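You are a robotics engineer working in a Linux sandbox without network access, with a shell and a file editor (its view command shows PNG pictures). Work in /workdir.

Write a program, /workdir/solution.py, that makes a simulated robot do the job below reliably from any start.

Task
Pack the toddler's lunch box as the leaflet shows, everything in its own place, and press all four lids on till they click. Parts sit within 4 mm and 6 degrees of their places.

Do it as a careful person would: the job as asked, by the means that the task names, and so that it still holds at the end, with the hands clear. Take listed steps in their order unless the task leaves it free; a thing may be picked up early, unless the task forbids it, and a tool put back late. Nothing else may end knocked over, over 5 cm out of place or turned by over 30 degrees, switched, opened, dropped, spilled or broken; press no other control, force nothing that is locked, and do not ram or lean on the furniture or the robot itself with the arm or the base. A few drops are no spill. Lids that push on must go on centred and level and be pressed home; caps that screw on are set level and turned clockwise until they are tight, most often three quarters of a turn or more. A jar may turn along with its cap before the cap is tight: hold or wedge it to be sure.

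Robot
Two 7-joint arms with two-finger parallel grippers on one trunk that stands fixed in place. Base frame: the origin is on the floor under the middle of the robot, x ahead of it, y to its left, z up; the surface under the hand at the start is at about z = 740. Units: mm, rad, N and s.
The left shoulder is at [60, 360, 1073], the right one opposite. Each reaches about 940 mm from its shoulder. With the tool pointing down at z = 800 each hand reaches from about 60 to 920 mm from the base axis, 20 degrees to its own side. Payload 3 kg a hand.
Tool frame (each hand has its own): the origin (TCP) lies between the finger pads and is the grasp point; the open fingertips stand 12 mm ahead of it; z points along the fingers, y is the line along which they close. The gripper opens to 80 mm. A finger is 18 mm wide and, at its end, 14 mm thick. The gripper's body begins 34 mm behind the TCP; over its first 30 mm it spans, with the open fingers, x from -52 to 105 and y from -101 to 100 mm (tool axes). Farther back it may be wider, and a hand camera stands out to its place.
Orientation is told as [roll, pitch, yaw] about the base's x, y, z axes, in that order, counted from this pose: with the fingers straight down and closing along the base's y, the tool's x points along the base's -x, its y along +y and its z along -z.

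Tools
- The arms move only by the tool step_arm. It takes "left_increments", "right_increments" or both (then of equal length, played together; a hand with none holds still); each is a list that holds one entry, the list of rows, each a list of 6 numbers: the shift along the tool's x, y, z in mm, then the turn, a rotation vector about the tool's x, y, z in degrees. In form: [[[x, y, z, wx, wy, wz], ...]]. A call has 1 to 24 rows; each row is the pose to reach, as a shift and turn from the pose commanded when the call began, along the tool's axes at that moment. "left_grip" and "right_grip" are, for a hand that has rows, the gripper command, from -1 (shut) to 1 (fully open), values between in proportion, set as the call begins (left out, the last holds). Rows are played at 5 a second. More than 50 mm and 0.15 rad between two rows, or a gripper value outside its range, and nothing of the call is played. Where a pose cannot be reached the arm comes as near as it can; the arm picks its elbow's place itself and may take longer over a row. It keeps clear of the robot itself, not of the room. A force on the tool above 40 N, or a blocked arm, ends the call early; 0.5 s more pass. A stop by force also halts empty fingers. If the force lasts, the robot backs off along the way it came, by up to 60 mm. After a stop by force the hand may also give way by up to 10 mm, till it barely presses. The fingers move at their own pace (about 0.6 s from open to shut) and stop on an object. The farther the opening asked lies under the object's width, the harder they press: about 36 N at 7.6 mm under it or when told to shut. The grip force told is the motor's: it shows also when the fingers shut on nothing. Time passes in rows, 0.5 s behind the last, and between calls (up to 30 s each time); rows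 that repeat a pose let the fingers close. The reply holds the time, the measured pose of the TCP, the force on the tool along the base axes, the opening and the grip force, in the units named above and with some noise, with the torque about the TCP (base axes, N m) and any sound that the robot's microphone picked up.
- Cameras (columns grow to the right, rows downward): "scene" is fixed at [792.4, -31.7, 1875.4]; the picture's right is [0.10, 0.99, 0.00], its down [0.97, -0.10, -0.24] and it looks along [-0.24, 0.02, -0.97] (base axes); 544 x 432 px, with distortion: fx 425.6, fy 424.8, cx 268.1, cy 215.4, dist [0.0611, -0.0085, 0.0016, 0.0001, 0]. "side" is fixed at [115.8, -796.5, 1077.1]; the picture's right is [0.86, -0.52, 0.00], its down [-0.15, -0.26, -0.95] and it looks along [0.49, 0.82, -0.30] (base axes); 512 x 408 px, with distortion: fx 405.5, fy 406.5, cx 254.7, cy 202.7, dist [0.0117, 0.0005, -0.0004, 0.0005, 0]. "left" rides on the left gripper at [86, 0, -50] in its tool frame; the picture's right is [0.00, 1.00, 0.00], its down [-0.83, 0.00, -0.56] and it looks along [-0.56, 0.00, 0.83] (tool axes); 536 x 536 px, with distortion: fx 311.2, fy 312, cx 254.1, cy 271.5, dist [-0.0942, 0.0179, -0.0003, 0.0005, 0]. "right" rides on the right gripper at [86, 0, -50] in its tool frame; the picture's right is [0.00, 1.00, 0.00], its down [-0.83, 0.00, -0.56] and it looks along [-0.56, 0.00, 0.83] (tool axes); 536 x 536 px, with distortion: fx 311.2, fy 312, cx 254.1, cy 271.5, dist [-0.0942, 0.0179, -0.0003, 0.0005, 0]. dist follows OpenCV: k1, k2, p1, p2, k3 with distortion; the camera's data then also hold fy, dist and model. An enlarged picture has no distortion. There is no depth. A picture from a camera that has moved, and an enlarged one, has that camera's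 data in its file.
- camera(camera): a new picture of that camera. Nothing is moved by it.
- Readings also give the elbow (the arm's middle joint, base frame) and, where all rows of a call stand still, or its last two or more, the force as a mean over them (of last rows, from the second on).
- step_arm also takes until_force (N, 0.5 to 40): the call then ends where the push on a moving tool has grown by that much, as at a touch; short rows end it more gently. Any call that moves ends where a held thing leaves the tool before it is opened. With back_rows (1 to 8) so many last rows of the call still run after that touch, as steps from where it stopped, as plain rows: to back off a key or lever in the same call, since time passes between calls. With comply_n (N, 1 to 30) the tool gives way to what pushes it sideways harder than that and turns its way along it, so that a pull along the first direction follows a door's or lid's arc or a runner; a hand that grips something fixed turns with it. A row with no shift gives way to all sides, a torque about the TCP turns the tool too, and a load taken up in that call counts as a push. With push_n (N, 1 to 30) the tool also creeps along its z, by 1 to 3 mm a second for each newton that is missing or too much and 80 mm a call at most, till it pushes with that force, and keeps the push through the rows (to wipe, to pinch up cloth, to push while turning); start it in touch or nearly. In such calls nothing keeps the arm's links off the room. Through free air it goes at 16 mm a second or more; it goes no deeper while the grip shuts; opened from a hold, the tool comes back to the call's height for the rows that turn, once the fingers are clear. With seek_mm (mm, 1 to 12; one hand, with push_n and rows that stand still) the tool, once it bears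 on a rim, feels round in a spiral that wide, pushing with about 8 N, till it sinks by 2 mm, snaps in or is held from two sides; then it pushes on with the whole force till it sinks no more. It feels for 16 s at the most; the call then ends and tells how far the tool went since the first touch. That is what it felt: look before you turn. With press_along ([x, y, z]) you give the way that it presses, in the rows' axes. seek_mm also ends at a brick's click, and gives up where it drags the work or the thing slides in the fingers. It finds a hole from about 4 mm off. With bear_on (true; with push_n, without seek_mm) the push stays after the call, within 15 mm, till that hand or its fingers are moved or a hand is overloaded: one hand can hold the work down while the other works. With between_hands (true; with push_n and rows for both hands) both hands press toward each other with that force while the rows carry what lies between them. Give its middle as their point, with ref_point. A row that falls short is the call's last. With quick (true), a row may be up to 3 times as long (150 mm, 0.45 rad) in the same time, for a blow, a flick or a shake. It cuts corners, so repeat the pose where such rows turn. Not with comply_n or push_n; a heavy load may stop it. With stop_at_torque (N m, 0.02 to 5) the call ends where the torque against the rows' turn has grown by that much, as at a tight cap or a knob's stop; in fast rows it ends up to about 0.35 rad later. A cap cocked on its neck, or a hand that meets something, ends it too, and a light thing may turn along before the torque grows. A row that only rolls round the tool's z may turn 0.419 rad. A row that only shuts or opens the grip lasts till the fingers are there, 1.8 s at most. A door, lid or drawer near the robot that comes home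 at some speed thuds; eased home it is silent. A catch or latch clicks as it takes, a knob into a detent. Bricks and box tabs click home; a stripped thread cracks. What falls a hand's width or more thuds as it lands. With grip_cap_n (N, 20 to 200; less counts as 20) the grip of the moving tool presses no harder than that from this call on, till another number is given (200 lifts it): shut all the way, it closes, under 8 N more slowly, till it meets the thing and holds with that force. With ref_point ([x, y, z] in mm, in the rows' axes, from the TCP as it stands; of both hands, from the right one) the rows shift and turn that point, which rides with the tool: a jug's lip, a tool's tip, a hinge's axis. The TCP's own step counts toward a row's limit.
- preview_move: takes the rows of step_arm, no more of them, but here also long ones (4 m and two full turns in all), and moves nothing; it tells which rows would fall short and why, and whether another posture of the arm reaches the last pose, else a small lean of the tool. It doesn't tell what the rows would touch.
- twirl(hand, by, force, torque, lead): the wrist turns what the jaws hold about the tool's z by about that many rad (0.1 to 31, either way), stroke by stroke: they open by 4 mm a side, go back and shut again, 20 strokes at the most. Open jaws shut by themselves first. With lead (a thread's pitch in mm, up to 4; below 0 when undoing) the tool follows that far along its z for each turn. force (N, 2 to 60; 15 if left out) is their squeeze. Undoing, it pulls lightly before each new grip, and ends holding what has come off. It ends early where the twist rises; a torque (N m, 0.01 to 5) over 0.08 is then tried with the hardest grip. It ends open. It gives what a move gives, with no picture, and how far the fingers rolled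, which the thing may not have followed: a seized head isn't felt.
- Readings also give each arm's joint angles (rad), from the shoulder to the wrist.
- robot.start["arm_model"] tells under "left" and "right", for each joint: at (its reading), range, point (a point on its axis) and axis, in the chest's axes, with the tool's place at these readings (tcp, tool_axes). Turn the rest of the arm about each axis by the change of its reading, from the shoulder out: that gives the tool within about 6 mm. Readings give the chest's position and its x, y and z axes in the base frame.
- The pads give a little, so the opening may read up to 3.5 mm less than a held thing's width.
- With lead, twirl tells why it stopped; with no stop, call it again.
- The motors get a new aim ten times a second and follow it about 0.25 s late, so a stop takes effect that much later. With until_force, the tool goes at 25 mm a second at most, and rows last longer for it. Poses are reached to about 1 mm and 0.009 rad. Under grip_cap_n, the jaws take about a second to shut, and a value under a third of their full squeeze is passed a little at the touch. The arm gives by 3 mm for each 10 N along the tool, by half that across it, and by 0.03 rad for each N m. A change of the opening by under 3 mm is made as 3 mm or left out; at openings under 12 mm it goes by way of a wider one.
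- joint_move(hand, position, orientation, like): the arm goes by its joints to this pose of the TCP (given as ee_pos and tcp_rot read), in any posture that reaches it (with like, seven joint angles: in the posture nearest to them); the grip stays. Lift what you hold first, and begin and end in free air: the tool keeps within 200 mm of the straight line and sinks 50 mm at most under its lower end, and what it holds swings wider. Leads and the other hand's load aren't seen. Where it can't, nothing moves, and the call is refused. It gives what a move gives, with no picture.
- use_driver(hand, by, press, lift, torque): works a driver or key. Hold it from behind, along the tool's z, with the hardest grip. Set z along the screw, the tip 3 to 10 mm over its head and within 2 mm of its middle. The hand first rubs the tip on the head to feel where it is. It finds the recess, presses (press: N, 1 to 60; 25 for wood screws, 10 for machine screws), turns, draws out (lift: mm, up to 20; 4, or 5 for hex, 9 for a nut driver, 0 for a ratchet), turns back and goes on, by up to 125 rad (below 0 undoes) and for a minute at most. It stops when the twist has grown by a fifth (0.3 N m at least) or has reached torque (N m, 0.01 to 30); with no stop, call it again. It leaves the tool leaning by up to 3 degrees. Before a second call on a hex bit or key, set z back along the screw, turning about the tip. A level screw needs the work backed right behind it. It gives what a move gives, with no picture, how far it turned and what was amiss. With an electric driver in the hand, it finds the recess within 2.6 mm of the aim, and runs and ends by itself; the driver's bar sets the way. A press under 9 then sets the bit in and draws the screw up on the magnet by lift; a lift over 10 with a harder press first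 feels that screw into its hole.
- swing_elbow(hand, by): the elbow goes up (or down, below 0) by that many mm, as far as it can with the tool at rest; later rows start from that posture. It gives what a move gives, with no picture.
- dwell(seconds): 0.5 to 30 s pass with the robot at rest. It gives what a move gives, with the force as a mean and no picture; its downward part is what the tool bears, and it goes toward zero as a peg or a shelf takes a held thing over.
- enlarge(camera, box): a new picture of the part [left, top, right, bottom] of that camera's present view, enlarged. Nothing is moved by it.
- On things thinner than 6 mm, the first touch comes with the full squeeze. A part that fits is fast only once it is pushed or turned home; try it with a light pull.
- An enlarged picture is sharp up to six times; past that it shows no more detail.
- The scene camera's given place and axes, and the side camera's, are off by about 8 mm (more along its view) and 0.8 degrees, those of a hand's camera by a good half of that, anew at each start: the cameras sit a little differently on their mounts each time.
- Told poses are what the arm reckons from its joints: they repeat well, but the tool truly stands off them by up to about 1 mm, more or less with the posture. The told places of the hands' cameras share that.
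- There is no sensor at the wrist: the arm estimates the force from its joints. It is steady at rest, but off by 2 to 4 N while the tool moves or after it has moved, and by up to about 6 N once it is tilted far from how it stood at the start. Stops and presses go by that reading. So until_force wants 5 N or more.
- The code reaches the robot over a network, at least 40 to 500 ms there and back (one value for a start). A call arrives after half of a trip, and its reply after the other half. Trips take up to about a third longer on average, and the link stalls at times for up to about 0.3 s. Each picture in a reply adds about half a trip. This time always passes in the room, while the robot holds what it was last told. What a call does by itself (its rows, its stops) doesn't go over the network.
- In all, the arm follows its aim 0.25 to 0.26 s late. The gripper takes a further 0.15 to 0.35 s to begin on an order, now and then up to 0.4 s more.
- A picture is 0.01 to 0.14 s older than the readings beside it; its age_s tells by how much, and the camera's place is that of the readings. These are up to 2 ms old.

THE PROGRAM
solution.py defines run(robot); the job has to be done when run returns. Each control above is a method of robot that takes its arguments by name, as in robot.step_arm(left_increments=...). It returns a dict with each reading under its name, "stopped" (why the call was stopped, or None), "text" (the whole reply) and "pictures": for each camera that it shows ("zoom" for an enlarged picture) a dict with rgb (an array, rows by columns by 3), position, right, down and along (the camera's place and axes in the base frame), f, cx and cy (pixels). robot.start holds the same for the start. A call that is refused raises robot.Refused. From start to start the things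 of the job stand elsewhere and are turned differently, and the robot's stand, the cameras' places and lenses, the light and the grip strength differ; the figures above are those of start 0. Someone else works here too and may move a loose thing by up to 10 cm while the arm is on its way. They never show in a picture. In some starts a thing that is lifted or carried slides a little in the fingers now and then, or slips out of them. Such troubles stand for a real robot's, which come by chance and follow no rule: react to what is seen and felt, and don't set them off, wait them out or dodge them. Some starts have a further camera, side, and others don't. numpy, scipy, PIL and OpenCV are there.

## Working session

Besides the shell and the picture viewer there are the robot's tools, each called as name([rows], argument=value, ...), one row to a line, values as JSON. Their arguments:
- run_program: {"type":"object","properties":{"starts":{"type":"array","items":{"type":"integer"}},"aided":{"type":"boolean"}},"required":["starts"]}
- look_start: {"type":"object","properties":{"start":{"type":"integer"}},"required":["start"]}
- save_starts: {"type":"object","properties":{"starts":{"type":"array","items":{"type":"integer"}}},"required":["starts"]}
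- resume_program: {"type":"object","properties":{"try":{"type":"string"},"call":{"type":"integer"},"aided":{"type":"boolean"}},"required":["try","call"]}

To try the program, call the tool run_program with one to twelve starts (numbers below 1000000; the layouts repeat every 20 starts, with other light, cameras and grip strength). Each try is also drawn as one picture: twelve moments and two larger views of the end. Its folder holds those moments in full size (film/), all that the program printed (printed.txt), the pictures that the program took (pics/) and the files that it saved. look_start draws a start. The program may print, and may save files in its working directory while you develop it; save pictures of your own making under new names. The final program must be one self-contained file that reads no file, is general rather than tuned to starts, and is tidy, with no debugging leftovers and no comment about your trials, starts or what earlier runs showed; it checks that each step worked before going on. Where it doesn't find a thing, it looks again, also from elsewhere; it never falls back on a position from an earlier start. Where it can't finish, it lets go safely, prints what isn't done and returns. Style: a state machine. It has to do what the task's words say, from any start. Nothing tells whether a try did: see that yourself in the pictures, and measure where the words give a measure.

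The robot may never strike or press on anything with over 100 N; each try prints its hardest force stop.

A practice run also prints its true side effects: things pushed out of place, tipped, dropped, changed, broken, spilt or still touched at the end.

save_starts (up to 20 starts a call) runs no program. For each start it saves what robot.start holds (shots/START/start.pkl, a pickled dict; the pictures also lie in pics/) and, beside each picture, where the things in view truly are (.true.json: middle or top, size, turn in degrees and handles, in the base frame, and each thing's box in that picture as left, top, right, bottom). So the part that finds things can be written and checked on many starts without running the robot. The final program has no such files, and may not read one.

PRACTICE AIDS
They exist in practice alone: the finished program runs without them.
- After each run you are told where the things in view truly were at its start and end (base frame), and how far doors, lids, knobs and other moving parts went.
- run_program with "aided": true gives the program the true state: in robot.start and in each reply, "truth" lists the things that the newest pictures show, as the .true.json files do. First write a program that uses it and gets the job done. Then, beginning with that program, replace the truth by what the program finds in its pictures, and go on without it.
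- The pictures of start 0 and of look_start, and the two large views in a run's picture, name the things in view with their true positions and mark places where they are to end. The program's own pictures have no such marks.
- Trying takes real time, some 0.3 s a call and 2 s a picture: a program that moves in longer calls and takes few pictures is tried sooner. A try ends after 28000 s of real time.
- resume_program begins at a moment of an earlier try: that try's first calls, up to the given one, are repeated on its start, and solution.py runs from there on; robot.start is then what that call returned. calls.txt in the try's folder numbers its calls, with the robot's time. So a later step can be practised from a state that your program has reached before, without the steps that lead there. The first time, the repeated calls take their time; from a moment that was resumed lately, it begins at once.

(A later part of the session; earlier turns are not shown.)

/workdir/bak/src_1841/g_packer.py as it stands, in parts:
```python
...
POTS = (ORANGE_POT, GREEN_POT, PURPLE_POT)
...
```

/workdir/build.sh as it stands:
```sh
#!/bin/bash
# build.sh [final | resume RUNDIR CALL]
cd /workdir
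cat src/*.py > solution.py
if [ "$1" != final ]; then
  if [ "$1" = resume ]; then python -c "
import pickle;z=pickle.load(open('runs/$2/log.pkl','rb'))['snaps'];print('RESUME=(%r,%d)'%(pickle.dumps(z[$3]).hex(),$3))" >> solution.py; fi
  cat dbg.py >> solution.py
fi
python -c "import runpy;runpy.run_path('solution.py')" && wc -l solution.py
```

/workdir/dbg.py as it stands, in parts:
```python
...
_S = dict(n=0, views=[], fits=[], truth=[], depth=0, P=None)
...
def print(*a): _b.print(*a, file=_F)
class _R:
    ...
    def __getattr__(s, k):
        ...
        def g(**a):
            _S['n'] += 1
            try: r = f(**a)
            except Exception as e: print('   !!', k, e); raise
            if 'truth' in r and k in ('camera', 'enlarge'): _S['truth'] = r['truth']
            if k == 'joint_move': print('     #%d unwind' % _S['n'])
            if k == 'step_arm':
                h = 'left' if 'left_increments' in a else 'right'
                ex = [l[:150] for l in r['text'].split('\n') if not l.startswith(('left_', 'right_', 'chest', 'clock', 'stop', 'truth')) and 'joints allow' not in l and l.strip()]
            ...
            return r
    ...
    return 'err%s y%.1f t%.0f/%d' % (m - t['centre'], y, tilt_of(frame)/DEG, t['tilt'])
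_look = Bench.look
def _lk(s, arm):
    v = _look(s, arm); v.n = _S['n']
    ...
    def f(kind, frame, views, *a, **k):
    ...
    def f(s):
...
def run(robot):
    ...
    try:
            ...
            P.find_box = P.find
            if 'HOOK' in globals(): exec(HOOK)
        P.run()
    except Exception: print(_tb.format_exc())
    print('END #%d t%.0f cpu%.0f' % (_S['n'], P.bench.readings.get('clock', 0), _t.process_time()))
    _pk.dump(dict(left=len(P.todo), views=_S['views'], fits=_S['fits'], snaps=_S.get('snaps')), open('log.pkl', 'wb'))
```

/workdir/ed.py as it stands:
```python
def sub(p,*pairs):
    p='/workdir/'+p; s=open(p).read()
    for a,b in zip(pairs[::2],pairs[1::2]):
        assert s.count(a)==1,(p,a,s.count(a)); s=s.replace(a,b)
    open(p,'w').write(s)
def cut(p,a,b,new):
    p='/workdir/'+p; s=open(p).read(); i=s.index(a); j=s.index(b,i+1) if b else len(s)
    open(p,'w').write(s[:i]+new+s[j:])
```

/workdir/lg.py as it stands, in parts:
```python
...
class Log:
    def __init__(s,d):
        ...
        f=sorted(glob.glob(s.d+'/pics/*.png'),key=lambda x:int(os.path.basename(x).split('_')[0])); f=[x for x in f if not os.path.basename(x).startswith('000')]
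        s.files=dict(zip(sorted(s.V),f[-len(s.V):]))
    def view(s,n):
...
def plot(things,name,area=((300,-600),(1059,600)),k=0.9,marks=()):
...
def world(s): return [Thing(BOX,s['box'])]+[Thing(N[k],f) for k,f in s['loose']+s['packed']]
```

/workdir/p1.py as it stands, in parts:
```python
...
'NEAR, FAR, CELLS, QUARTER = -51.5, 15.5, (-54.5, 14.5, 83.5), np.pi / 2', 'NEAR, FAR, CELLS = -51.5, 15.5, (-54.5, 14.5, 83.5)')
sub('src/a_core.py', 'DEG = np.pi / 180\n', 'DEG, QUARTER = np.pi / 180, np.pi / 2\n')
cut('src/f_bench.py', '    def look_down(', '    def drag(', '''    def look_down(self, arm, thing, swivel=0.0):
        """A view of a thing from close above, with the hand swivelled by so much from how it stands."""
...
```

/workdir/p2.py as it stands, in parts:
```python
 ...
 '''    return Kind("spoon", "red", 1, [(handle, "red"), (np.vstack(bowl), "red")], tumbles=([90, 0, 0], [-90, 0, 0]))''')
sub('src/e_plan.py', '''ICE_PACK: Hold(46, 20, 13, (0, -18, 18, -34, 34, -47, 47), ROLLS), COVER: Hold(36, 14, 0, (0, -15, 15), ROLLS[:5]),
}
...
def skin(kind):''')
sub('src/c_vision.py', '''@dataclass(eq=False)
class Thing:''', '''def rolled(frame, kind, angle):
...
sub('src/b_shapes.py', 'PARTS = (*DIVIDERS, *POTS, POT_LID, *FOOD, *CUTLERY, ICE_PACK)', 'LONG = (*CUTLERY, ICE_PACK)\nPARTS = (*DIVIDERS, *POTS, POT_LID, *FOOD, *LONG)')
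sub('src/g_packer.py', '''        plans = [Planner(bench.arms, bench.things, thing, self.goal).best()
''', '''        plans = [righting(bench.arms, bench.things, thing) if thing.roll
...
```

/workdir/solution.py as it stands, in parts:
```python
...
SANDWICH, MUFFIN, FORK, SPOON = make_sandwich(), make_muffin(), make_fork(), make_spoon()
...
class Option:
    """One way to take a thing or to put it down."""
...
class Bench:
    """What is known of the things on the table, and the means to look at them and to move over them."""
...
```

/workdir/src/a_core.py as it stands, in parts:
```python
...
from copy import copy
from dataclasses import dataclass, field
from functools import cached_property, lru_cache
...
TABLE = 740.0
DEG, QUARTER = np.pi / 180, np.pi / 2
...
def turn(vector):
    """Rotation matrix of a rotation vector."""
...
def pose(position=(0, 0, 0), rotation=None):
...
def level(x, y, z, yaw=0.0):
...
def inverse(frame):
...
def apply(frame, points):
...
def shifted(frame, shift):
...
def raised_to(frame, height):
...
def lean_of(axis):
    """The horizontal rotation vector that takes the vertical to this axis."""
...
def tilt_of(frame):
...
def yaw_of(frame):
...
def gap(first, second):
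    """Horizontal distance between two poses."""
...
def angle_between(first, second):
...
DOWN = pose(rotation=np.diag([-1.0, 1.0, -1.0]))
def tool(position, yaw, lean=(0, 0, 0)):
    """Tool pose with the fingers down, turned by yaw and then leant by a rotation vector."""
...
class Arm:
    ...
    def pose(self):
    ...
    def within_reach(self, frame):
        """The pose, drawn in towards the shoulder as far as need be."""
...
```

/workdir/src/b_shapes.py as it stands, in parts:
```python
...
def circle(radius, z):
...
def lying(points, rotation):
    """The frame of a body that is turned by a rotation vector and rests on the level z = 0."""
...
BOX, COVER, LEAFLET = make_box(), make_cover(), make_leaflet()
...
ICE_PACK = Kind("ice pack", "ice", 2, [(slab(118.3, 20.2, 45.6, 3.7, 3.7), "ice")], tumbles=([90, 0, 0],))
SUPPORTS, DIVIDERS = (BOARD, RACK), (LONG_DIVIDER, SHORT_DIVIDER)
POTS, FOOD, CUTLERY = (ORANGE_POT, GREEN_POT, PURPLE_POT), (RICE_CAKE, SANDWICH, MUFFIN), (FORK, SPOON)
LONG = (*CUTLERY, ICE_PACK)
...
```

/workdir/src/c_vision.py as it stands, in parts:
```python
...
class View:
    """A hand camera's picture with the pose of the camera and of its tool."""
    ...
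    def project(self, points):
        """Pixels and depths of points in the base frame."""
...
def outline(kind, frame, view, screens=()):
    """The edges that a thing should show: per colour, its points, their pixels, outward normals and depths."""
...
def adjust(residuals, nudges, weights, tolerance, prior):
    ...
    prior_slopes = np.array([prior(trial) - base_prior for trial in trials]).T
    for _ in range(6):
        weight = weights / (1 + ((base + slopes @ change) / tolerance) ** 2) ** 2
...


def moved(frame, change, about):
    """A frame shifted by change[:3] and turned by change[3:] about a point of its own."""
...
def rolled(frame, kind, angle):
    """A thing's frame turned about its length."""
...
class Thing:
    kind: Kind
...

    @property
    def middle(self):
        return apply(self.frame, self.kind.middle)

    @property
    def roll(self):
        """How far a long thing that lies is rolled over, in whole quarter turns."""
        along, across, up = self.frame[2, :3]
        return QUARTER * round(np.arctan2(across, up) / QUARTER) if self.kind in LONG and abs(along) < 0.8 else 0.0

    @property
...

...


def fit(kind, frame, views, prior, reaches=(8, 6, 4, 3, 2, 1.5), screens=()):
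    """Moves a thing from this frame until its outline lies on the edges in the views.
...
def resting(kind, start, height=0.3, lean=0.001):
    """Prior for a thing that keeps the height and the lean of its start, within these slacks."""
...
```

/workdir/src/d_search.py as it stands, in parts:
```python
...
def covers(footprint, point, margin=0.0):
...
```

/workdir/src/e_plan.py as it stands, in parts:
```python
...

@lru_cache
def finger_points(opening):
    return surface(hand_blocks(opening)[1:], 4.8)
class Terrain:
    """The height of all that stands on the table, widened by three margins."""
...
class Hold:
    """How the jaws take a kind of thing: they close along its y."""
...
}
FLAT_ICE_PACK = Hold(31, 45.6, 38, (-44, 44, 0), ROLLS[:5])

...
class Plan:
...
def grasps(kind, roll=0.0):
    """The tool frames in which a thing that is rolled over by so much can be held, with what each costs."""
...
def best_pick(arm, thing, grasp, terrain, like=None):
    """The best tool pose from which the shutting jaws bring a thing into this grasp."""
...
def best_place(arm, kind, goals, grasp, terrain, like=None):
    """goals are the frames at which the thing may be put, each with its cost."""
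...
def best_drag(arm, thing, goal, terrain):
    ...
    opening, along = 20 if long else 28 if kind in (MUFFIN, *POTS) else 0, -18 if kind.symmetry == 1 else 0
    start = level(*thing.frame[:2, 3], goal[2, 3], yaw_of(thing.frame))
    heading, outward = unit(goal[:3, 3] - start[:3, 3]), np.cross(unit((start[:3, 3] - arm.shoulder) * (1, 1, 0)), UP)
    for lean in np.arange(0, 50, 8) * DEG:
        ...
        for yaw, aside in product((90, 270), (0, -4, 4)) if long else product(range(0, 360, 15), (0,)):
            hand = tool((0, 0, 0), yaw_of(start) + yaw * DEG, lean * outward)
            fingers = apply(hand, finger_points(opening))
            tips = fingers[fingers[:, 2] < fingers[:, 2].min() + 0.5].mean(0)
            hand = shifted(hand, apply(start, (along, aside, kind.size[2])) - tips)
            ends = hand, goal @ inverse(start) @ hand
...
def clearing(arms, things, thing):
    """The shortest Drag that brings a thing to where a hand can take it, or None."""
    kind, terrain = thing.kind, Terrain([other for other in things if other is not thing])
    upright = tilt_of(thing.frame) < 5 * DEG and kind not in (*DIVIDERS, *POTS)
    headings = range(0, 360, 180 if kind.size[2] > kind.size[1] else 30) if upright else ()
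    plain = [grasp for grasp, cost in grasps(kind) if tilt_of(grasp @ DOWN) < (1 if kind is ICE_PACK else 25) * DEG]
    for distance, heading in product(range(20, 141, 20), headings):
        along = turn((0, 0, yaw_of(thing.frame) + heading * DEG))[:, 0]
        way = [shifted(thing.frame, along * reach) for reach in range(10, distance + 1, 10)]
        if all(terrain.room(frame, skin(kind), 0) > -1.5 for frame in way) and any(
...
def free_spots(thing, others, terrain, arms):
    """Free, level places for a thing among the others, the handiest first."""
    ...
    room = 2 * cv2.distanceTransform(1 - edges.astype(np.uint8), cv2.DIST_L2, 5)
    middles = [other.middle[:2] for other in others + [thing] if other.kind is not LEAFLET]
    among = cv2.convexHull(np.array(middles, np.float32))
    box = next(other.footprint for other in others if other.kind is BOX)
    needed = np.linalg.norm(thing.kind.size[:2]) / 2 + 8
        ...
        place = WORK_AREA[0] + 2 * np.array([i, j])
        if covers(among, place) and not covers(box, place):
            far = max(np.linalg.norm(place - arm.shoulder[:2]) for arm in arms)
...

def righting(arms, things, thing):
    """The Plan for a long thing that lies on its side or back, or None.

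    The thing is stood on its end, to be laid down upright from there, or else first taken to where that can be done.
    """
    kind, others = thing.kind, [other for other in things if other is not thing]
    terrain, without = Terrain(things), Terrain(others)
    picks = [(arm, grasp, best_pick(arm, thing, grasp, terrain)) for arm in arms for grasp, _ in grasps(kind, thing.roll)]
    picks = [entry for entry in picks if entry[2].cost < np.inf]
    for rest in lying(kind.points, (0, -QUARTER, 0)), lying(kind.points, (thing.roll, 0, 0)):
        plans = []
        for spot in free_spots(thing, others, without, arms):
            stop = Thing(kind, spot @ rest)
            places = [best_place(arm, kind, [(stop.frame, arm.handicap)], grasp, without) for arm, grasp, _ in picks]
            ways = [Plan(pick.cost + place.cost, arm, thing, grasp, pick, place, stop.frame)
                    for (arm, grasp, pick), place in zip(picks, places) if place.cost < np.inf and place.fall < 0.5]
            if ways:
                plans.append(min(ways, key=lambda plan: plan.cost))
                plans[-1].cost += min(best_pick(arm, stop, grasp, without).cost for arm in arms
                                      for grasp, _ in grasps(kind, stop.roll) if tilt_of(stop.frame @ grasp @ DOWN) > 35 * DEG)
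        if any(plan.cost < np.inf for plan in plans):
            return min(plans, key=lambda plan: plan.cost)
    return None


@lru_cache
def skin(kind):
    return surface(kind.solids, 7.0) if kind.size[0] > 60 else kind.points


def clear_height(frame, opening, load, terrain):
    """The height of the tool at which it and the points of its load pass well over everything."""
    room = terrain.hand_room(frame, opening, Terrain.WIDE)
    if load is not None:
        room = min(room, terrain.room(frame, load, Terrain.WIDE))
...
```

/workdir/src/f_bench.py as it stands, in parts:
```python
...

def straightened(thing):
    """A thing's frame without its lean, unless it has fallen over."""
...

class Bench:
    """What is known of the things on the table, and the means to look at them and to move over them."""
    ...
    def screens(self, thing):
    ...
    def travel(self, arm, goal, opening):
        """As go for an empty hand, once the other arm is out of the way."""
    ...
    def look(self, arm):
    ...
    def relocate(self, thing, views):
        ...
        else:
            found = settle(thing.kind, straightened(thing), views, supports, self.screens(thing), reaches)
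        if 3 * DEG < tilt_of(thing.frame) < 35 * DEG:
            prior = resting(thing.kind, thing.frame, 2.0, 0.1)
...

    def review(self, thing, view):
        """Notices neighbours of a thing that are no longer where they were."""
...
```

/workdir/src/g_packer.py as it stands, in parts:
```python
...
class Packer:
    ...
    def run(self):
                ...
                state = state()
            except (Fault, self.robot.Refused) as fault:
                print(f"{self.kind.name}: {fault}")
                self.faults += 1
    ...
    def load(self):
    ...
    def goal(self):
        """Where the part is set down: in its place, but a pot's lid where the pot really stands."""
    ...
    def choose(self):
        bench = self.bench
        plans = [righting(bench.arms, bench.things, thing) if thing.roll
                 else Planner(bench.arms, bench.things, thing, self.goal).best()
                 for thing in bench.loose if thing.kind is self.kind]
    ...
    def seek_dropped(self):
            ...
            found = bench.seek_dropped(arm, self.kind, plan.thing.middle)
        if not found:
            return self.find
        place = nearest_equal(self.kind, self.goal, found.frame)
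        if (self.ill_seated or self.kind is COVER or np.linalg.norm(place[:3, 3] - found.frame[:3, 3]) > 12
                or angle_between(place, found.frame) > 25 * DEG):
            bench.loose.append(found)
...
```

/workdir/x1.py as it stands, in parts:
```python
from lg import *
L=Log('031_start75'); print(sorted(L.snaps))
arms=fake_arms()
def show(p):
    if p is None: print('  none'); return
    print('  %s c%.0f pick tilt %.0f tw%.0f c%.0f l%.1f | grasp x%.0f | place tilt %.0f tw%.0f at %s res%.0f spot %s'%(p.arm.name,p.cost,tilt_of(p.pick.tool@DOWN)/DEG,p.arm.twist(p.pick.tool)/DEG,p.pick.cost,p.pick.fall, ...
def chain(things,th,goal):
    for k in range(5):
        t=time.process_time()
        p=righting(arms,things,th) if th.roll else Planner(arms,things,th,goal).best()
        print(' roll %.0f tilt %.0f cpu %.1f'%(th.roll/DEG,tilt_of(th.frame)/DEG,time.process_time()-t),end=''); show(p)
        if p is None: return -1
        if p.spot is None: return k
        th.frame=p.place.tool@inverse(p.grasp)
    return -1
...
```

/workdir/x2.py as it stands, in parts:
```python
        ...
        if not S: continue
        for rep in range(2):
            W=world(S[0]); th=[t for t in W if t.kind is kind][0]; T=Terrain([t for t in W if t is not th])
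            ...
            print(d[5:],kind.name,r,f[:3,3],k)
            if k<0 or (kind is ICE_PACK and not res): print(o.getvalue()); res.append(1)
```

```bash
cd /workdir; cat > p3.py <<'EOF'
from ed import *
cut('src/e_plan.py', 'def righting(', '@lru_cache\ndef skin', '''def righting(arms, things, thing):
    """The Plan for the next move of a long thing that has tumbled, or None.

    It is brought to where there is room, stood on its end, and laid down upright; these moves are rated last to first.
    """
    kind, others = thing.kind, [other for other in things if other is not thing]
    without, bare = Terrain(others), Terrain([])
    spots = free_spots(thing, others, without, arms)
    holds = [(arm, grasp) for arm in arms for roll in {0, thing.roll} for grasp, _ in grasps(kind, roll)]

    def taking(stop, plans):
        terrain = Terrain(others + [stop])
        picks = [best_pick(plan.arm, stop, plan.grasp, terrain) for plan in plans]
        return min((replace(plan, cost=plan.cost + pick.cost + plan.arm.handicap, pick=pick)
                    for plan, pick in zip(plans, picks) if pick.cost < np.inf), key=lambda plan: plan.cost, default=None)

    plans, best = [], None
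    for rotation in (0, 0, 0), (0, -QUARTER, 0), (thing.roll, 0, 0):
        stops = [spot @ lying(kind.points, rotation) for spot in spots]
        onward = [taking(Thing(kind, stop), plans) for stop in stops] if plans else None
        goals = [(stop, 0.0) for stop in stops] if not plans else [(stop, plan.cost) for stop, plan in zip(stops, onward) if plan]
        plans = []
        for arm, grasp in holds if goals else ():
            if tilt_of(stops[0] @ grasp @ DOWN) < 70 * DEG:
                place = best_place(arm, kind, goals, grasp, without)
                if place.cost < np.inf and place.fall < 0.5:
                    plans.append(Plan(place.cost, arm, thing, grasp, None, place, place.tool @ inverse(grasp)))
        best = taking(thing, plans)
        if best or not plans:
            break
    return best


''')
sub('src/a_core.py', 'from dataclasses import dataclass, field', 'from dataclasses import dataclass, field, replace')
cut('src/f_bench.py', 'def straightened(', 'class Bench', '')
sub('src/c_vision.py', '''    @property
    def footprint(self):''', '''    @property
    def straightened(self):
        """Its frame without its lean; a round thing that has fallen over keeps that."""
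        if not self.kind.symmetry and tilt_of(self.frame) > 35 * DEG:
            return self.frame
        axis = self.frame[:3, abs(self.frame[2, :3]).argmax()]
        return moved(self.frame, np.r_[0, 0, 0, -lean_of(axis * np.sign(axis[2]))], self.kind.middle)

    @property
    def footprint(self):''')
sub('src/f_bench.py', 'straightened(thing), views', 'thing.straightened, views',
 'if 3 * DEG < tilt_of(thing.frame) < 35 * DEG:', 'if angle_between(thing.frame, thing.straightened) > 3 * DEG:')
sub('src/e_plan.py', '''    start = level(*thing.frame[:2, 3], goal[2, 3], yaw_of(thing.frame))
''', '''    start = raised_to(thing.straightened, goal[2, 3])
    top = level(*thing.middle[:2], apply(start, kind.hulls[0][0])[:, 2].max(), np.arctan2(start[1, 0], start[0, 0]))
''', 'hand = tool((0, 0, 0), yaw_of(start) + yaw * DEG, lean * outward)', 'hand = tool((0, 0, 0), yaw_of(top) + yaw * DEG, lean * outward)',
 'hand = shifted(hand, apply(start, (along, aside, kind.size[2])) - tips)', 'hand = shifted(hand, apply(top, (along, aside, 0)) - tips)',
 '''    upright = tilt_of(thing.frame) < 5 * DEG and kind not in (*DIVIDERS, *POTS)
    headings = range(0, 360, 180 if kind.size[2] > kind.size[1] else 30) if upright else ()
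    plain = [grasp for grasp, cost in grasps(kind) if tilt_of(grasp @ DOWN) < (1 if kind is ICE_PACK else 25) * DEG]
    for distance, heading in product(range(20, 141, 20), headings):
        along = turn((0, 0, yaw_of(thing.frame) + heading * DEG))[:, 0]
''', '''    foot, on_edge = rolled(thing.frame, kind, -thing.roll), kind is ICE_PACK and not thing.roll
    slides = tilt_of(foot) < 5 * DEG and kind not in (*DIVIDERS, *POTS)
    plain = [grasp for grasp, _ in grasps(kind, thing.roll)
             if tilt_of(thing.straightened @ grasp @ DOWN) < (1 if on_edge else 25) * DEG]
    for distance, heading in product(range(20, 141, 20), range(0, 360, 180 if on_edge else 30) if slides else ()):
        along = turn((0, 0, yaw_of(foot) + heading * DEG))[:, 0]
''')
sub('src/g_packer.py', 'righting(bench.arms, bench.things, thing) if thing.roll\n', 'righting(bench.arms, bench.things, thing) if self.kind in LONG and tilt_of(thing.frame) > 45 * DEG\n')
sub('x1.py', "p=righting(arms,things,th) if th.roll else", "p=righting(arms,things,th) if tilt_of(th.frame)>0.8 else",
 "        if p is None: return -1\n", """        if p is None:
            w=clearing(arms,things,th)
            if not w: return -1
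            print('   drag',gap(w.goal,th.frame)); th.frame=w.goal; continue
""", "range(5)", "range(6)", "L=Log('031_start75'); print(sorted(L.snaps))", "L=Log('031_start75')",
 "        if p.spot is None: return k\n", "        if p.spot is None or tilt_of(p.spot)<0.1: return k\n")
sub('x2.py', "for rep in range(2)", "for rep in range(1)", "::4]", "::2]", "if k<0 or (kind is ICE_PACK and not res): print(o.getvalue()); res.append(1)", "print(o.getvalue(),flush=True)")
EOF
python p3.py; ./build.sh; for i in 0 1; do timeout 560 python x2.py $i > x2_$i.txt 2>&1 & done; wait; cat x2_?.txt | awk '/^0/{c[$2" "$NF]++; if($NF<0) print} END{for(k in c) print k, c[k]}'; head -24 x2_0.txt | cut -c1-170
```

```text
2027 solution.py
029_start66 ice pack 90 [853.2 -24.7 750.1] -1
029_start68 ice pack 90 [636.4  59.  750.1] -1
029_start72 ice pack 90 [720.1  51.5 750.1] -1
029_start90 ice pack 90 [ 859.3 -139.8  750.1] -1
029_start67 ice pack 90 [840.   42.2 750.1] -1
029_start68 spoon 180 [368.7 108.3 755.5] -1
029_start68 spoon 90 [352.4 113.5 752. ] -1
029_start68 ice pack 90 [648.1  54.1 750.1] -1
029_start68 ice pack 90 [654.   59.7 750.1] -1
029_start90 ice pack 90 [ 860.6 -160.1  750.1] -1
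029_start90 ice pack 90 [ 851.3 -114.1  750.1] -1
031_start71 spoon 180 [482.8 -46.8 755.5] -1
031_start71 ice pack 90 [ 807.5 -113.9  750.1] -1
031_start71 ice pack 90 [ 811.6 -115.6  750.1] -1
031_start80 fork 90 [503.8  50.3 751. ] -1
031_start80 fork 90 [455.3  82.2 751. ] -1
031_start80 ice pack 90 [834.2  59.1 750.1] -1
031_start80 ice pack 90 [802.5  41.  750.1] -1
ice 2 6
ice 3 5
ice 4 1
fork -1 2
spoon -1 3
spoon 1 4
fork 1 3
spoon 2 14
fork 2 16
spoon 3 5
fork 3 8
ice 1 1
ice -1 13
029_start66 fork 180 [549.4 -19.3 755.5] 2
 roll 180 tilt 180 cpu 1.9  left c85 pick tilt 6 tw-22 c23 l1.2 | grasp x-2 | place tilt 0 tw6 at [638.6 301.4 768. ] res212 spot [640.  300.  765.5]
 roll 180 tilt 180 cpu 0.8  left c61 pick tilt 48 tw5 c15 l0.0 | grasp x-10 | place tilt 42 tw-40 at [640.  309.3 791.7] res203 spot [640.  307.8 802. ]
 roll 0 tilt 90 cpu 0.3  left c33 pick tilt 42 tw142 c19 l0.0 | grasp x-10 | place tilt 48 tw5 at [632.7 307.3 767.1] res72 spot [640. 300. 750.]

029_start66 spoon -90 [519.4 151.8 752. ] 2
 roll -90 tilt 90 cpu 1.7  left c60 pick tilt 0 tw50 c1 l0.0 | grasp x-34 | place tilt 0 tw4 at [616.1 323.9 772.3] res236 spot [634.6 294.4 762. ]
 roll -90 tilt 90 cpu 0.9  left c58 pick tilt 40 tw6 c12 l0.0 | grasp x3 | place tilt 50 tw-40 at [640.  310.1 804.9] res198 spot [632.2 300.  802. ]
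 roll 0 tilt 90 cpu 0.3  left c31 pick tilt 42 tw-129 c16 l0.0 | grasp x-10 | place tilt 48 tw5 at [632.8 307.2 767.1] res72 spot [640.1 299.9 750. ]

029_start66 ice pack 90 [853.2 -24.7 750.1] -1
 roll 90 tilt 90 cpu 3.2  none

029_start68 fork 90 [325.1 -51.8 751. ] 1
 roll 90 tilt 90 cpu 4.2  left c58 pick tilt 40 tw15 c12 l0.0 | grasp x3 | place tilt 50 tw-126 at [450.1 300.  805. ] res215 spot [440.  292.2 802.1]
 roll 0 tilt 90 cpu 0.3  left c28 pick tilt 50 tw-38 c16 l0.0 | grasp x3 | place tilt 40 tw9 at [442.  298.  767.9] res275 spot [440.  300.  750.1]

029_start68 spoon 180 [345.9 105.6 755.5] 2
 roll 180 tilt 180 cpu 3.2  left c93 pick tilt 3 tw-9 c11 l0.8 | grasp x-34 | place tilt 0 tw-77 at [416.1 276.1 768.1] res420 spot [440.1 300.1 765.6]
 roll 180 tilt 180 cpu 0.9  left c78 pick tilt 48 tw99 c16 l0.0 | grasp x4 | place tilt 42 tw100 at [453.4 293.4 805.8] res436 spot [454.5 294.5 802.1]
 roll 0 tilt 90 cpu 0.3  left c35 pick tilt 50 tw-83 c23 l0.0 | grasp x3 | place tilt 40 tw-36 at [460.  297.  767.9] res334 spot [460.  299.9 750.1]

029_start68 ice pack 90 [636.4  59.  750.1] -1
 roll 90 tilt 90 cpu 0.1  none
```

```bash
cd /workdir; rm x2_2.txt x2_3.txt; cat x2_?.txt | awk '/^0/{c[$2" "$NF]++; if($NF<0) print} END{for(k in c) print k, c[k]}'; cat > x3.py <<'EOF'
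from x1 import *
ims=[]
for d,xy in (('029_start66',(853,-25)),('029_start68',(636,59)),('029_start72',(720,51)),('029_start90',(859,-140)),('029_start67',(840,42))):
    L=Log(d); S=[s for s in L.snaps.values() if s['todo']==2][0]; W=world(S); th=[t for t in W if t.kind is ICE_PACK][0]
    print(d,th.middle,yaw_of(th.frame)/DEG)
    th.frame=level(*xy,TABLE,yaw_of(th.frame))@lying(ICE_PACK.points,(QUARTER,0,0))
    O=[t for t in W if t is not th]; sp=free_spots(th,O,Terrain(O),arms); print([s[:3,3] for s in sp[::8]], min(best_pick(a,th,g,Terrain(W)).cost for a in arms for g,_ in grasps(ICE_PACK,th.roll)))
    plot(W,'a.png',k=0.42); ims.append(cv2.imread('a.png'))
ims.append(0*ims[0]); cv2.imwrite('a.png',np.vstack([np.hstack(ims[:3]),np.hstack(ims[3:])]))
EOF
python x3.py
```

```text
029_start66 ice pack 90 [853.2 -24.7 750.1] -1
029_start68 ice pack 90 [636.4  59.  750.1] -1
029_start72 ice pack 90 [720.1  51.5 750.1] -1
029_start90 ice pack 90 [ 859.3 -139.8  750.1] -1
029_start67 ice pack 90 [840.   42.2 750.1] -1
ice 2 4
ice 3 4
spoon 1 4
fork 1 3
spoon 2 10
fork 2 11
fork 3 1
ice 1 1
ice -1 5
029_start66 [847.4 -35.4 763. ] 39.64012664838412
[array([640., 300., 750.]), array([840., -80., 740.])] inf
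029_start68 [664.   53.3 762.8] 76.3667321150654
[] inf
029_start72 [734.7  50.3 762.8] 89.90552427394346
[array([780., -80., 740.])] inf
029_start90 [ 870.4 -142.8  763. ] 96.77248830517719
[] inf
029_start67 [852.7  28.9 762.6] 65.81031004589016
[] inf
```

View /workdir/a.png

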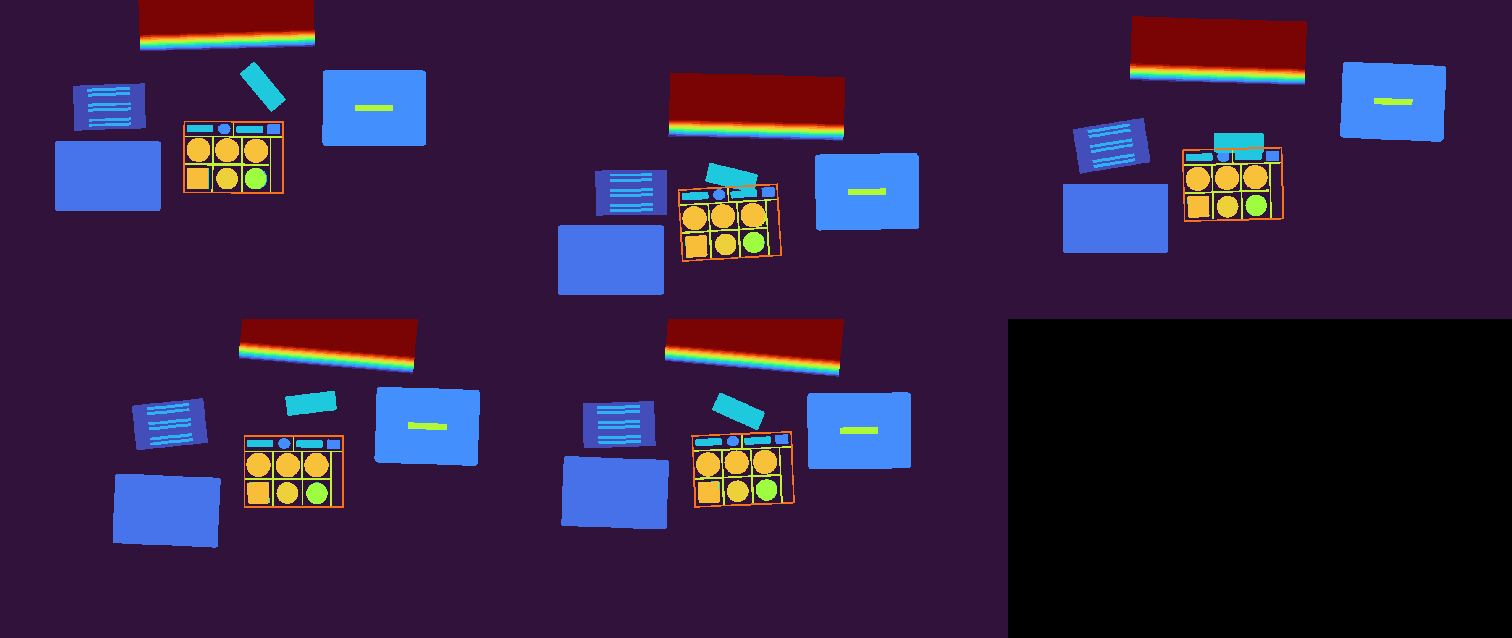

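```bash
cd /workdir; cat > p4.py <<'EOF'
from ed import *
sub('src/e_plan.py', '''    middles = [other.middle[:2] for other in others + [thing] if other.kind is not LEAFLET]
    among = cv2.convexHull(np.array(middles, np.float32))
''', '''    among = cv2.convexHull(np.vstack([other.footprint for other in others + [thing] if other.kind is not LEAFLET]))
''', 'if covers(among, place) and', 'if covers(among, place, -45) and', 'Hold(31, 45.6, 38,', 'Hold(33, 45.6, 38,',
 'without, bare = Terrain(others), Terrain([])', 'without = Terrain(others)')
sub('src/f_bench.py', '''    def review(self''', '''    def peer(self, arm, thing, heading):
        """An enlarged view of a thing, slanting down on it from the side that lies this way."""
        stations = [tool((*thing.middle[:2], 850), heading + np.pi + extra * DEG) @ pose((45, 0, 0)) for extra in (0, 25, -25)]
        self.travel(arm, arm.within_reach(next(filter(arm.reaches, stations), stations[0])), 80)
        view = self.look(arm)
        pixels = view.project(apply(thing.frame, thing.kind.points))[0]
        box = np.clip([pixels.min(0) - 20, pixels.max(0) + 20], 0, view.limit)
        reply = self.robot.enlarge(camera=arm.name, box=[int(edge) for edge in box.ravel()])
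        return View(reply["pictures"]["zoom"], arm.pose, arm.opening, arm.mount, arm.balance)

    def side_up(self, arm, thing):
        """Tells which way up a piece of cutlery lies; from above, its back looks much like its face."""
        along = np.arctan2(thing.frame[1, 0], thing.frame[0, 0])
        views = [self.peer(arm, thing, along + side) for side in (QUARTER, -QUARTER)]
        starts = [rolled(thing.frame, thing.kind, k * QUARTER) for k in range(4)]
        fits = [fit(thing.kind, start, views, resting(thing.kind, start, 3, 0.05), (6, 4, 2.5, 1.5), self.screens(thing))
                for start in starts]
        self.fits = fits

    def review(self''')
sub('src/g_packer.py', '''        if not found:
            return self.find
        place = nearest''', '''        if not found:
            return self.find
        if self.kind in CUTLERY and not covers(bench.box.footprint, found.middle):
            bench.side_up(arm, found)
        place = nearest''')
sub('dbg.py', "            if k == 'joint_move'", "            if k == 'enlarge': _S.setdefault('zooms', {})[_S['n']] = r['pictures']['zoom']\n            if k == 'joint_move'",
 "snaps=_S.get('snaps'))", "snaps=_S.get('snaps'), zooms=_S.get('zooms'))")
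EOF
python p4.py; cat hook.txt; grep -n "" runs/031_start75/calls.txt | sed -n '376,384p;393,406p;432,446p' | cut -c1-110; ls runs/031_start75/pics | tail -3; cat data.py
```

```text
HOOK='''
t=[t for t in b.loose if t.kind is MUFFIN][0]; b.loose.remove(t); b.packed.append(t); t.frame=P.goal; t.perched=True
P.plan=Plan(0,b.arms[0],t,None,Option(0,None,60),None); P.find_box=P.check; P.todo=P.todo[:1]; _S['n']=289
'''
376:376 729.0 s step_arm
377:377 729.2 s camera
378:378 734.4 s step_arm
379:379 734.6 s camera
380:380 736.6 s step_arm
381:381 736.8 s camera
382:382 738.3 s step_arm
383:383 740.1 s step_arm
384:384 742.9 s step_arm
393:393 756.4 s step_arm
394:394 758.6 s step_arm
395:395 759.9 s dwell
396:396 761.1 s dwell
397:397 762.4 s dwell
398:398 763.6 s dwell
399:399 767.2 s step_arm
400:400 767.6 s camera
401:401 771.9 s step_arm
402:402 772.1 s camera
403:403 776.4 s step_arm
404:404 776.6 s camera
405:405 785.1 s step_arm
406:406 785.4 s camera
432:432 827.0 s dwell
433:433 828.3 s dwell
434:434 829.5 s dwell
435:435 830.8 s dwell
436:436 832.0 s dwell
437:437 833.2 s dwell
438:438 834.5 s dwell
439:439 839.4 s step_arm
440:440 839.7 s camera
441:441 844.0 s step_arm
442:442 844.3 s camera
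443:443 848.6 s step_arm
444:444 849.0 s camera
445:445 855.9 s step_arm
446:446 857.1 s step_arm
664_right.png
667_right.json
667_right.png
import json,glob,cv2,numpy as np,os
RUNS={int(d.split('start')[1]):d for d in sorted(glob.glob('/workdir/runs/01[01]_start*'))}
def pic(path):
    path=path.replace('.png',''); d=json.load(open(path+'.json'))
    d={k:(np.array(v) if isinstance(v,list) else v) for k,v in d.items()}
    d['rgb']=cv2.imread(path+'.png')[:,:,::-1].copy(); return d
def dataset(s):
    d=RUNS[s]; L=json.load(open(d+'/log.json'))
    f=[x for x in sorted(glob.glob(d+'/pics/*.png'))[4:] if 'scene' not in x]
    assert len(f)==len(L['log'])
    return [dict(tag=l[0],arm=l[1],tool=np.array(l[2]),width=l[3],q=l[4],pic=pic(x),path=x) for l,x in zip(L['log'],f)],L['truth']
```

```bash
cd /workdir; cat > hk1.txt <<'EOF'
HOOK='''
t=[t for t in b.loose if t.kind is SPOON][0]; b.loose.remove(t)
P.plan=Plan(0,b.arms[1],t,np.eye(4),Option(0,None,60),None); P.find_box=P.seek_dropped; P.last_seen=t.middle; P.todo=P.todo[:1]
_su=Bench.side_up
def su(s,arm,thing):
    _su(s,arm,thing); print('SIDE', [(round(f.roll/DEG), round(f.score,2), f.seen) for f in s.fits]); thing.frame=s.fits[2].frame
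Bench.side_up=su
'''
EOF
sed -i "s/exec(HOOK)/exec(HOOK, dict(globals(), P=P, b=b))/" dbg.py
./build.sh resume 031_start75 404; cat hk1.txt >> solution.py
```

```text
2049 solution.py
```

resume_program(try="031_start75", call=404, aided=true)

```text
start 75: the program ran to its end; ended at 808 s after 14 calls; force stops 0; side effects: none; picture: runs/032_start75/film.png
truly, at the start (base frame, mm): lunch box middle [604.0, -123.0, 768.0], turned -88.0 degrees; long divider middle [801.0, 189.0, 764.0], turned -87.0 degrees; short divider middle [729.0, 185.0, 764.0], turned -87.0 degrees; short divider middle [765.0, 187.0, 764.0], turned -87.0 degrees; purple snack pot middle [531.0, -322.0, 759.0], turned 168.0 degrees; green snack pot middle [546.0, -445.0, 759.0], turned -158.0 degrees; orange snack pot middle [761.0, -137.0, 759.0], turned 88.0 degrees; sandwich square middle [476.0, 130.0, 761.0], turned -161.0 degrees; rice cake middle [578.0, 52.0, 748.0], turned 176.0 degrees; sandwich square middle [583.0, 372.0, 757.0], turned 179.0 degrees; rice cake middle [534.0, 246.0, 758.0], turned 132.0 degrees; mini muffin middle [425.0, 211.0, 760.0], turned 167.0 degrees; ice pack middle [753.0, 11.0, 763.0], turned 78.0 degrees; chunky spoon middle [444.0, -16.0, 748.0], turned 125.0 degrees; chunky fork middle [440.0, -172.0, 748.0], turned 65.0 degrees; snack pot lid middle [448.0, -303.0, 745.0], turned -91.0 degrees
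truly, at the end (base frame, mm): lunch box middle [605.0, -124.0, 768.0], turned -88.0 degrees; long divider middle [587.0, -110.0, 762.0], turned -88.0 degrees; short divider middle [588.0, -145.0, 762.0], turned -178.0 degrees; short divider middle [587.0, -75.0, 762.0], turned 2.0 degrees; purple snack pot middle [618.0, -40.0, 763.0], turned -160.0 degrees; green snack pot middle [620.0, -108.0, 763.0], turned -127.0 degrees; orange snack pot middle [624.0, -176.0, 763.0], turned 96.0 degrees; sandwich square middle [552.0, -42.0, 755.0], turned -178.0 degrees; rice cake middle [556.0, -180.0, 752.0], turned 118.0 degrees; sandwich square middle [551.0, -41.0, 777.0], turned -178.0 degrees; rice cake middle [556.0, -181.0, 768.0], turned 44.0 degrees; mini muffin middle [554.0, -111.0, 764.0], turned 64.0 degrees; ice pack middle [753.0, 11.0, 763.0], turned 78.0 degrees; chunky spoon middle [495.0, 16.0, 748.0], turned -142.0 degrees; chunky fork middle [674.0, -180.0, 752.0], turned -89.0 degrees; snack pot lid middle [620.0, -108.0, 781.0], turned -76.0 degrees
```

```bash
cd /workdir; cut -c1-220 runs/032_start75/dbg.txt | tail -30
```

```text
    follow_box lunch box v409 s1.00 n80 d[-0.3 -0.2 -0. ] a0.0 err[ 0.   0.1 -0.7] y-0.2 t0/0
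Traceback (most recent call last):
  File "solution.py", line 2046, in run
    P.run()
    ~~~~~^^
  File "solution.py", line 1581, in run
    state = state()
  File "solution.py", line 2014, in f
    r = f0(s); p = s.plan
  File "solution.py", line 1920, in seek_dropped
    bench.side_up(arm, found)
    ~~~~~~~~~~~~~^^^^^^^^^^^^
  File "<string>", line 6, in su
  File "solution.py", line 1508, in side_up
    fits = [fit(thing.kind, start, views, resting(thing.kind, start, 3, 0.05), (6, 4, 2.5, 1.5), self.screens(thing))
            ~~~^^^^^^^^^^^^^^^^^^^^^^^^^^^^^^^^^^^^^^^^^^^^^^^^^^^^^^^^^^^^^^^^^^^^^^^^^^^^^^^^^^^^^^^^^^^^^^^^^^^^^^
  File "solution.py", line 2003, in f
    _S['fits'].append((who, kind.name, frame, r.frame, r.score, [v.n for v in views]))
                                                                 ^^^
AttributeError: 'View' object has no attribute 'n'

END #418 t808 cpu4
```

```bash
cd /workdir; cat > p5.py <<'EOF'
from ed import *
sub('dbg.py', "_look = Bench.look\n", "_look = Bench.look; View.n = -1\n",
 "        r = f0(s); p = s.plan\n", "        try: r = f0(s)\n        except (Fault, s.robot.Refused): raise\n        except Exception: print(_tb.format_exc()); raise SystemExit\n        p = s.plan\n",
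 "    except Exception: print(_tb.format_exc())\n    print('END", "    except BaseException: print(_tb.format_exc()[-300:])\n    print('END")
sub('src/g_packer.py', "            except (Fault, self.robot.Refused) as fault:\n", "            except Exception as fault:      # a Fault, a refused call, or a fit that broke down\n")
EOF
python p5.py; ./build.sh resume 031_start75 404; cat hk1.txt >> solution.py
```

```text
2052 solution.py
```

resume_program(try="031_start75", call=404, aided=true)

```text
start 75: the program ran to its end; ended at 977 s after 89 calls; force stops 0; side effects: none; picture: runs/033_start75/film.png
truly, at the start (base frame, mm): lunch box middle [604.0, -123.0, 768.0], turned -88.0 degrees; long divider middle [801.0, 189.0, 764.0], turned -87.0 degrees; short divider middle [729.0, 185.0, 764.0], turned -87.0 degrees; short divider middle [765.0, 187.0, 764.0], turned -87.0 degrees; purple snack pot middle [531.0, -322.0, 759.0], turned 168.0 degrees; green snack pot middle [546.0, -445.0, 759.0], turned -158.0 degrees; orange snack pot middle [761.0, -137.0, 759.0], turned 88.0 degrees; sandwich square middle [476.0, 130.0, 761.0], turned -161.0 degrees; rice cake middle [578.0, 52.0, 748.0], turned 176.0 degrees; sandwich square middle [583.0, 372.0, 757.0], turned 179.0 degrees; rice cake middle [534.0, 246.0, 758.0], turned 132.0 degrees; mini muffin middle [425.0, 211.0, 760.0], turned 167.0 degrees; ice pack middle [753.0, 11.0, 763.0], turned 78.0 degrees; chunky spoon middle [444.0, -16.0, 748.0], turned 125.0 degrees; chunky fork middle [440.0, -172.0, 748.0], turned 65.0 degrees; snack pot lid middle [448.0, -303.0, 745.0], turned -91.0 degrees
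truly, at the end (base frame, mm): lunch box middle [605.0, -124.0, 768.0], turned -88.0 degrees; long divider middle [587.0, -110.0, 762.0], turned -88.0 degrees; short divider middle [588.0, -145.0, 762.0], turned -178.0 degrees; short divider middle [587.0, -75.0, 762.0], turned 2.0 degrees; purple snack pot middle [618.0, -40.0, 763.0], turned -160.0 degrees; green snack pot middle [620.0, -108.0, 763.0], turned -127.0 degrees; orange snack pot middle [624.0, -176.0, 763.0], turned 96.0 degrees; sandwich square middle [551.0, -41.0, 777.0], turned -178.0 degrees; rice cake middle [556.0, -181.0, 768.0], turned 44.0 degrees; mini muffin middle [554.0, -111.0, 764.0], turned 64.0 degrees; ice pack middle [753.0, 11.0, 763.0], turned 78.0 degrees; chunky spoon middle [671.0, -63.0, 752.0], turned -88.0 degrees; chunky fork middle [674.0, -180.0, 752.0], turned -89.0 degrees; snack pot lid middle [620.0, -108.0, 781.0], turned -76.0 degrees; snack pot lid middle [619.0, -40.0, 782.0], turned -53.0 degrees; snack pot lid middle [624.0, -176.0, 782.0], turned -146.0 degrees
```

```bash
cd /workdir; cut -c1-200 runs/033_start75/dbg.txt | tail -70
```

```text
    follow_box lunch box v409 s1.00 n81 d[-0.1  0.  -0. ] a0.0 err[ 0.3  0.3 -0.7] y-0.2 t0/0
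    side_up spoon v-1 s0.84 n137 d[ 0.1 -0.3  0.1] a1.4 err[-1.  -0.1 -0.2] y0.5 t1/180
    side_up spoon v-1 s0.69 n138 d[0.5 0.  0. ] a5.5 err[-0.6  0.2 -0.2] y-0.3 t95/180
    side_up spoon v-1 s0.85 n137 d[ 0.3 -0.1  0.6] a0.7 err[-0.8  0.1  0.4] y59.0 t179/180
    side_up spoon v-1 s0.73 n137 d[ 0.2 -0.4  0.4] a5.1 err[-0.9 -0.2  0.2] y1.0 t85/180
SIDE [(0, 0.84, 137), (90, 0.69, 138), (180, 0.85, 137), (-90, 0.73, 137)]
  SEEK [(array([494.2,  16.1, 748.4]), 's0.86', False, 'err[-0.8  0.1  0.4] y59.0 t179/180')] find
FIND spoon #418 t807 cpu3 j3 0.3 0.2
  plan left c87 at[494.2  16.1 748.4] pick t10 c24 o35 l2.6 g(-35,p172) place z768 fall0 VIA [560.1 279.9 765.5]
     #420 unwind
    relocate spoon v423 s0.91 n76 d[ 0.2 -0.2 -0.6] a0.0 err[-0.7 -0.1 -0.2] y-12.4 t180/180
    close_in spoon v425 s0.76 n72 d[-0.4 -0.4  0.2] a0.1 err[-1.1 -0.5  0. ] y-21.9 t180/180
    grasp #428 w17.6/25.3
    load_in_hand spoon v431 s0.64 n54 d[-1.1 -0.3  0.2] a0.1 err[ 0.4 -0.1  0.1] y-44.5 t180/176
    load_in_hand spoon v431 s0.70 n53 d[-1.3 -0.4  3.9] a1.0 err[ 0.2 -0.2  0.7] y-55.0 t179/176
    lower #435 d[ 0.9 -0.2  0.4] w17.3/25.6
FIND spoon #437 t854 cpu9 j3 0.5 0.0
  plan left c60 at[561.2 279.8 758.4] pick t48 c15 o35 l0.0 g(-10,p132) place z792 fall0 VIA [560.  207.8 802. ]
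    relocate spoon v439 s0.90 n64 d[-0.5 -0.2 -0.6] a0.0 err[-0.3 -1.4 -0.2] y-54.0 t180/180
    close_in spoon v441 s0.91 n49 d[ 0.2 -0.1  0. ] a0.2 err[-0.1 -1.5 -0.2] y-5.6 t180/180
    grasp #444 w17.6/25.6
    load_in_hand spoon v447 s0.85 n36 d[-0.7 -0.3 -0.8] a0.1 err[-0.6 -0.6 -0.3] y-13.6 t90/90
    load_in_hand spoon v447 s0.85 n36 d[-0.7 -1.1  2. ] a5.7 err[-0.6 -1.3 -0.5] y-14.0 t96/90
    lower #451 d[ 0.5 -0.9  0.1] w17.6/25.7
FIND spoon #453 t887 cpu13 j3 0.3 0.0
  plan right c32 at[560.5 199.1 802.1] pick t42 c15 o35 l0.0 g(-10,p48) place z767 fall0 VIA [559.9 200.1 750. ]
    relocate spoon v456 s0.83 n76 d[-0.7 -1.8  0.1] a2.0 err[-1.1 -1.8  0.2] y-0.7 t90/90
    close_in spoon v458 s0.86 n75 d[-0.1 -0.2  0.2] a0.0 err[-1.2 -2.   0.4] y-0.7 t90/90
    grasp #461 w17.3/28.3
    load_in_hand spoon v464 s0.96 n29 d[-1.4  0.4  0.1] a0.0 err[-1.8  0.2  1.6] y-0.4 t0/0
     #468 r [568.4 192.8 769.3] F[-0.2  0.6  2.1] w17.3/28.1 row 6 (right hand): the force on the tool changed by as much as  
    lower #468 d[-0.3  0.5  2. ] w17.3/28.1
FIND spoon #470 t928 cpu14 j3 0.2 0.5
  plan right c54 at[559.6 200.6 759.8] pick t0 c7 o35 l0.0 g(-16,p0) place z809 fall47 
    relocate spoon v473 s0.88 n75 d[ 1.3  0.2 -2. ] a0.2 err[-0.1  0.7 -0.2] y0.2 t0/0
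    close_in spoon v475 s0.88 n75 d[0.2 0.1 0.2] a0.0 err[ 0.   0.8 -0. ] y0.2 t0/0
    grasp #478 w17.3/25.1
    load_in_hand spoon v481 s0.81 n62 d[-1.2  0.   0.9] a0.1 err[-0.8 -0.1 -0.6] y-0.3 t0/0
    load_in_hand spoon v481 s0.88 n62 d[-1.3 -0.5  5.3] a0.7 err[-0.9 -0.7  0.8] y-0.3 t1/0
    follow_box lunch box v481 s0.98 n53 d[-1.1 -0.1 -0. ] a0.2 err[-0.8  0.2 -0.7] y-0.4 t0/0
    lower #485 d[ 0.3 -0.4 -0.2] w17.3/24.3
    follow_box lunch box v489 s1.00 n115 d[ 0.3 -0.2 -0.1] a0.3 err[-0.5 -0.  -0.7] y-0.1 t0/0
    measure spoon v489 s0.65 n68 d[ 1.  -0.9  0. ] a0.3 err[-1.  -1.  -4.9] y0.2 t0/0
    measure spoon v491 s0.68 n136 d[-0.2 -0.  -0. ] a0.1 err[-1.2 -1.  -4.9] y0.3 t0/0
    CHECK off[ 0.8 -1.   0. ] TRUE-err[-1.6  0.  -0.2] y0.0 t0/0
FIND  #491 t970 cpu15 j3 0.2 0.6
     #493 unwind
The lunch box is packed and shut.
END #493 t977 cpu15
```

```bash
cd /workdir; cat >> lg.py <<'EOF'
def zoom(L,n):
    z=pickle.load(open(L.d+'/log.pkl','rb'))['zooms']; v=L.V[n-1]; m,b=(v['mount'],v['balance'])
    return View(z[n],v['tool'],v['opening'],m,b)
EOF
sed -i "s/s.files=dict(zip(sorted(s.V),f\[-len(s.V):\]))/f=[x for x in f if 'zoom' not in x]; s.files=dict(zip(sorted(s.V),f[-len(s.V):])); s.Z=sorted(z.get('zooms') or {})/" lg.py; ls runs/033_start75/pics | head -20 | tr '\n' ' '; cat > x4.py <<'EOF'
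from lg import *
L=Log('033_start75'); V=[zoom(L,n) for n in L.Z]; F=[f for f in L.fits if f[0]=='side_up']
print([v.raw.shape for v in V],[v.focal for v in V])
rows=[]
for v in V:
    r=[]
    for k in (0,2):
        im=v.raw.copy()
        for c,p,px,n,d in outline(SPOON,F[k][3],v):
            for q in px: cv2.circle(im,tuple(np.rint(q*8).astype(int)),10,(0,255,0),-1,shift=3)
        r.append(cv2.resize(im,None,fx=700/im.shape[1],fy=700/im.shape[1]))
    rows.append(np.hstack(r))
cv2.imwrite('a.png',np.vstack(rows)[...,::-1])
EOF
python x4.py
```

```text
452_right.json 452_right.png 455_right.json 455_right.png 457_right.json 457_right.png 459_right.json 459_right.png 461_right.json 461_right.png 462_zoom.json 462_zoom.png 465_right.json 465_right.png 466_zoom.json 466_zoom.png 472_left.json 472_left.png 474_left.json 474_left.png [(536, 536, 3), (536, 536, 3)] [array([817.7, 817.7]), array([821.9, 821.9])]
```

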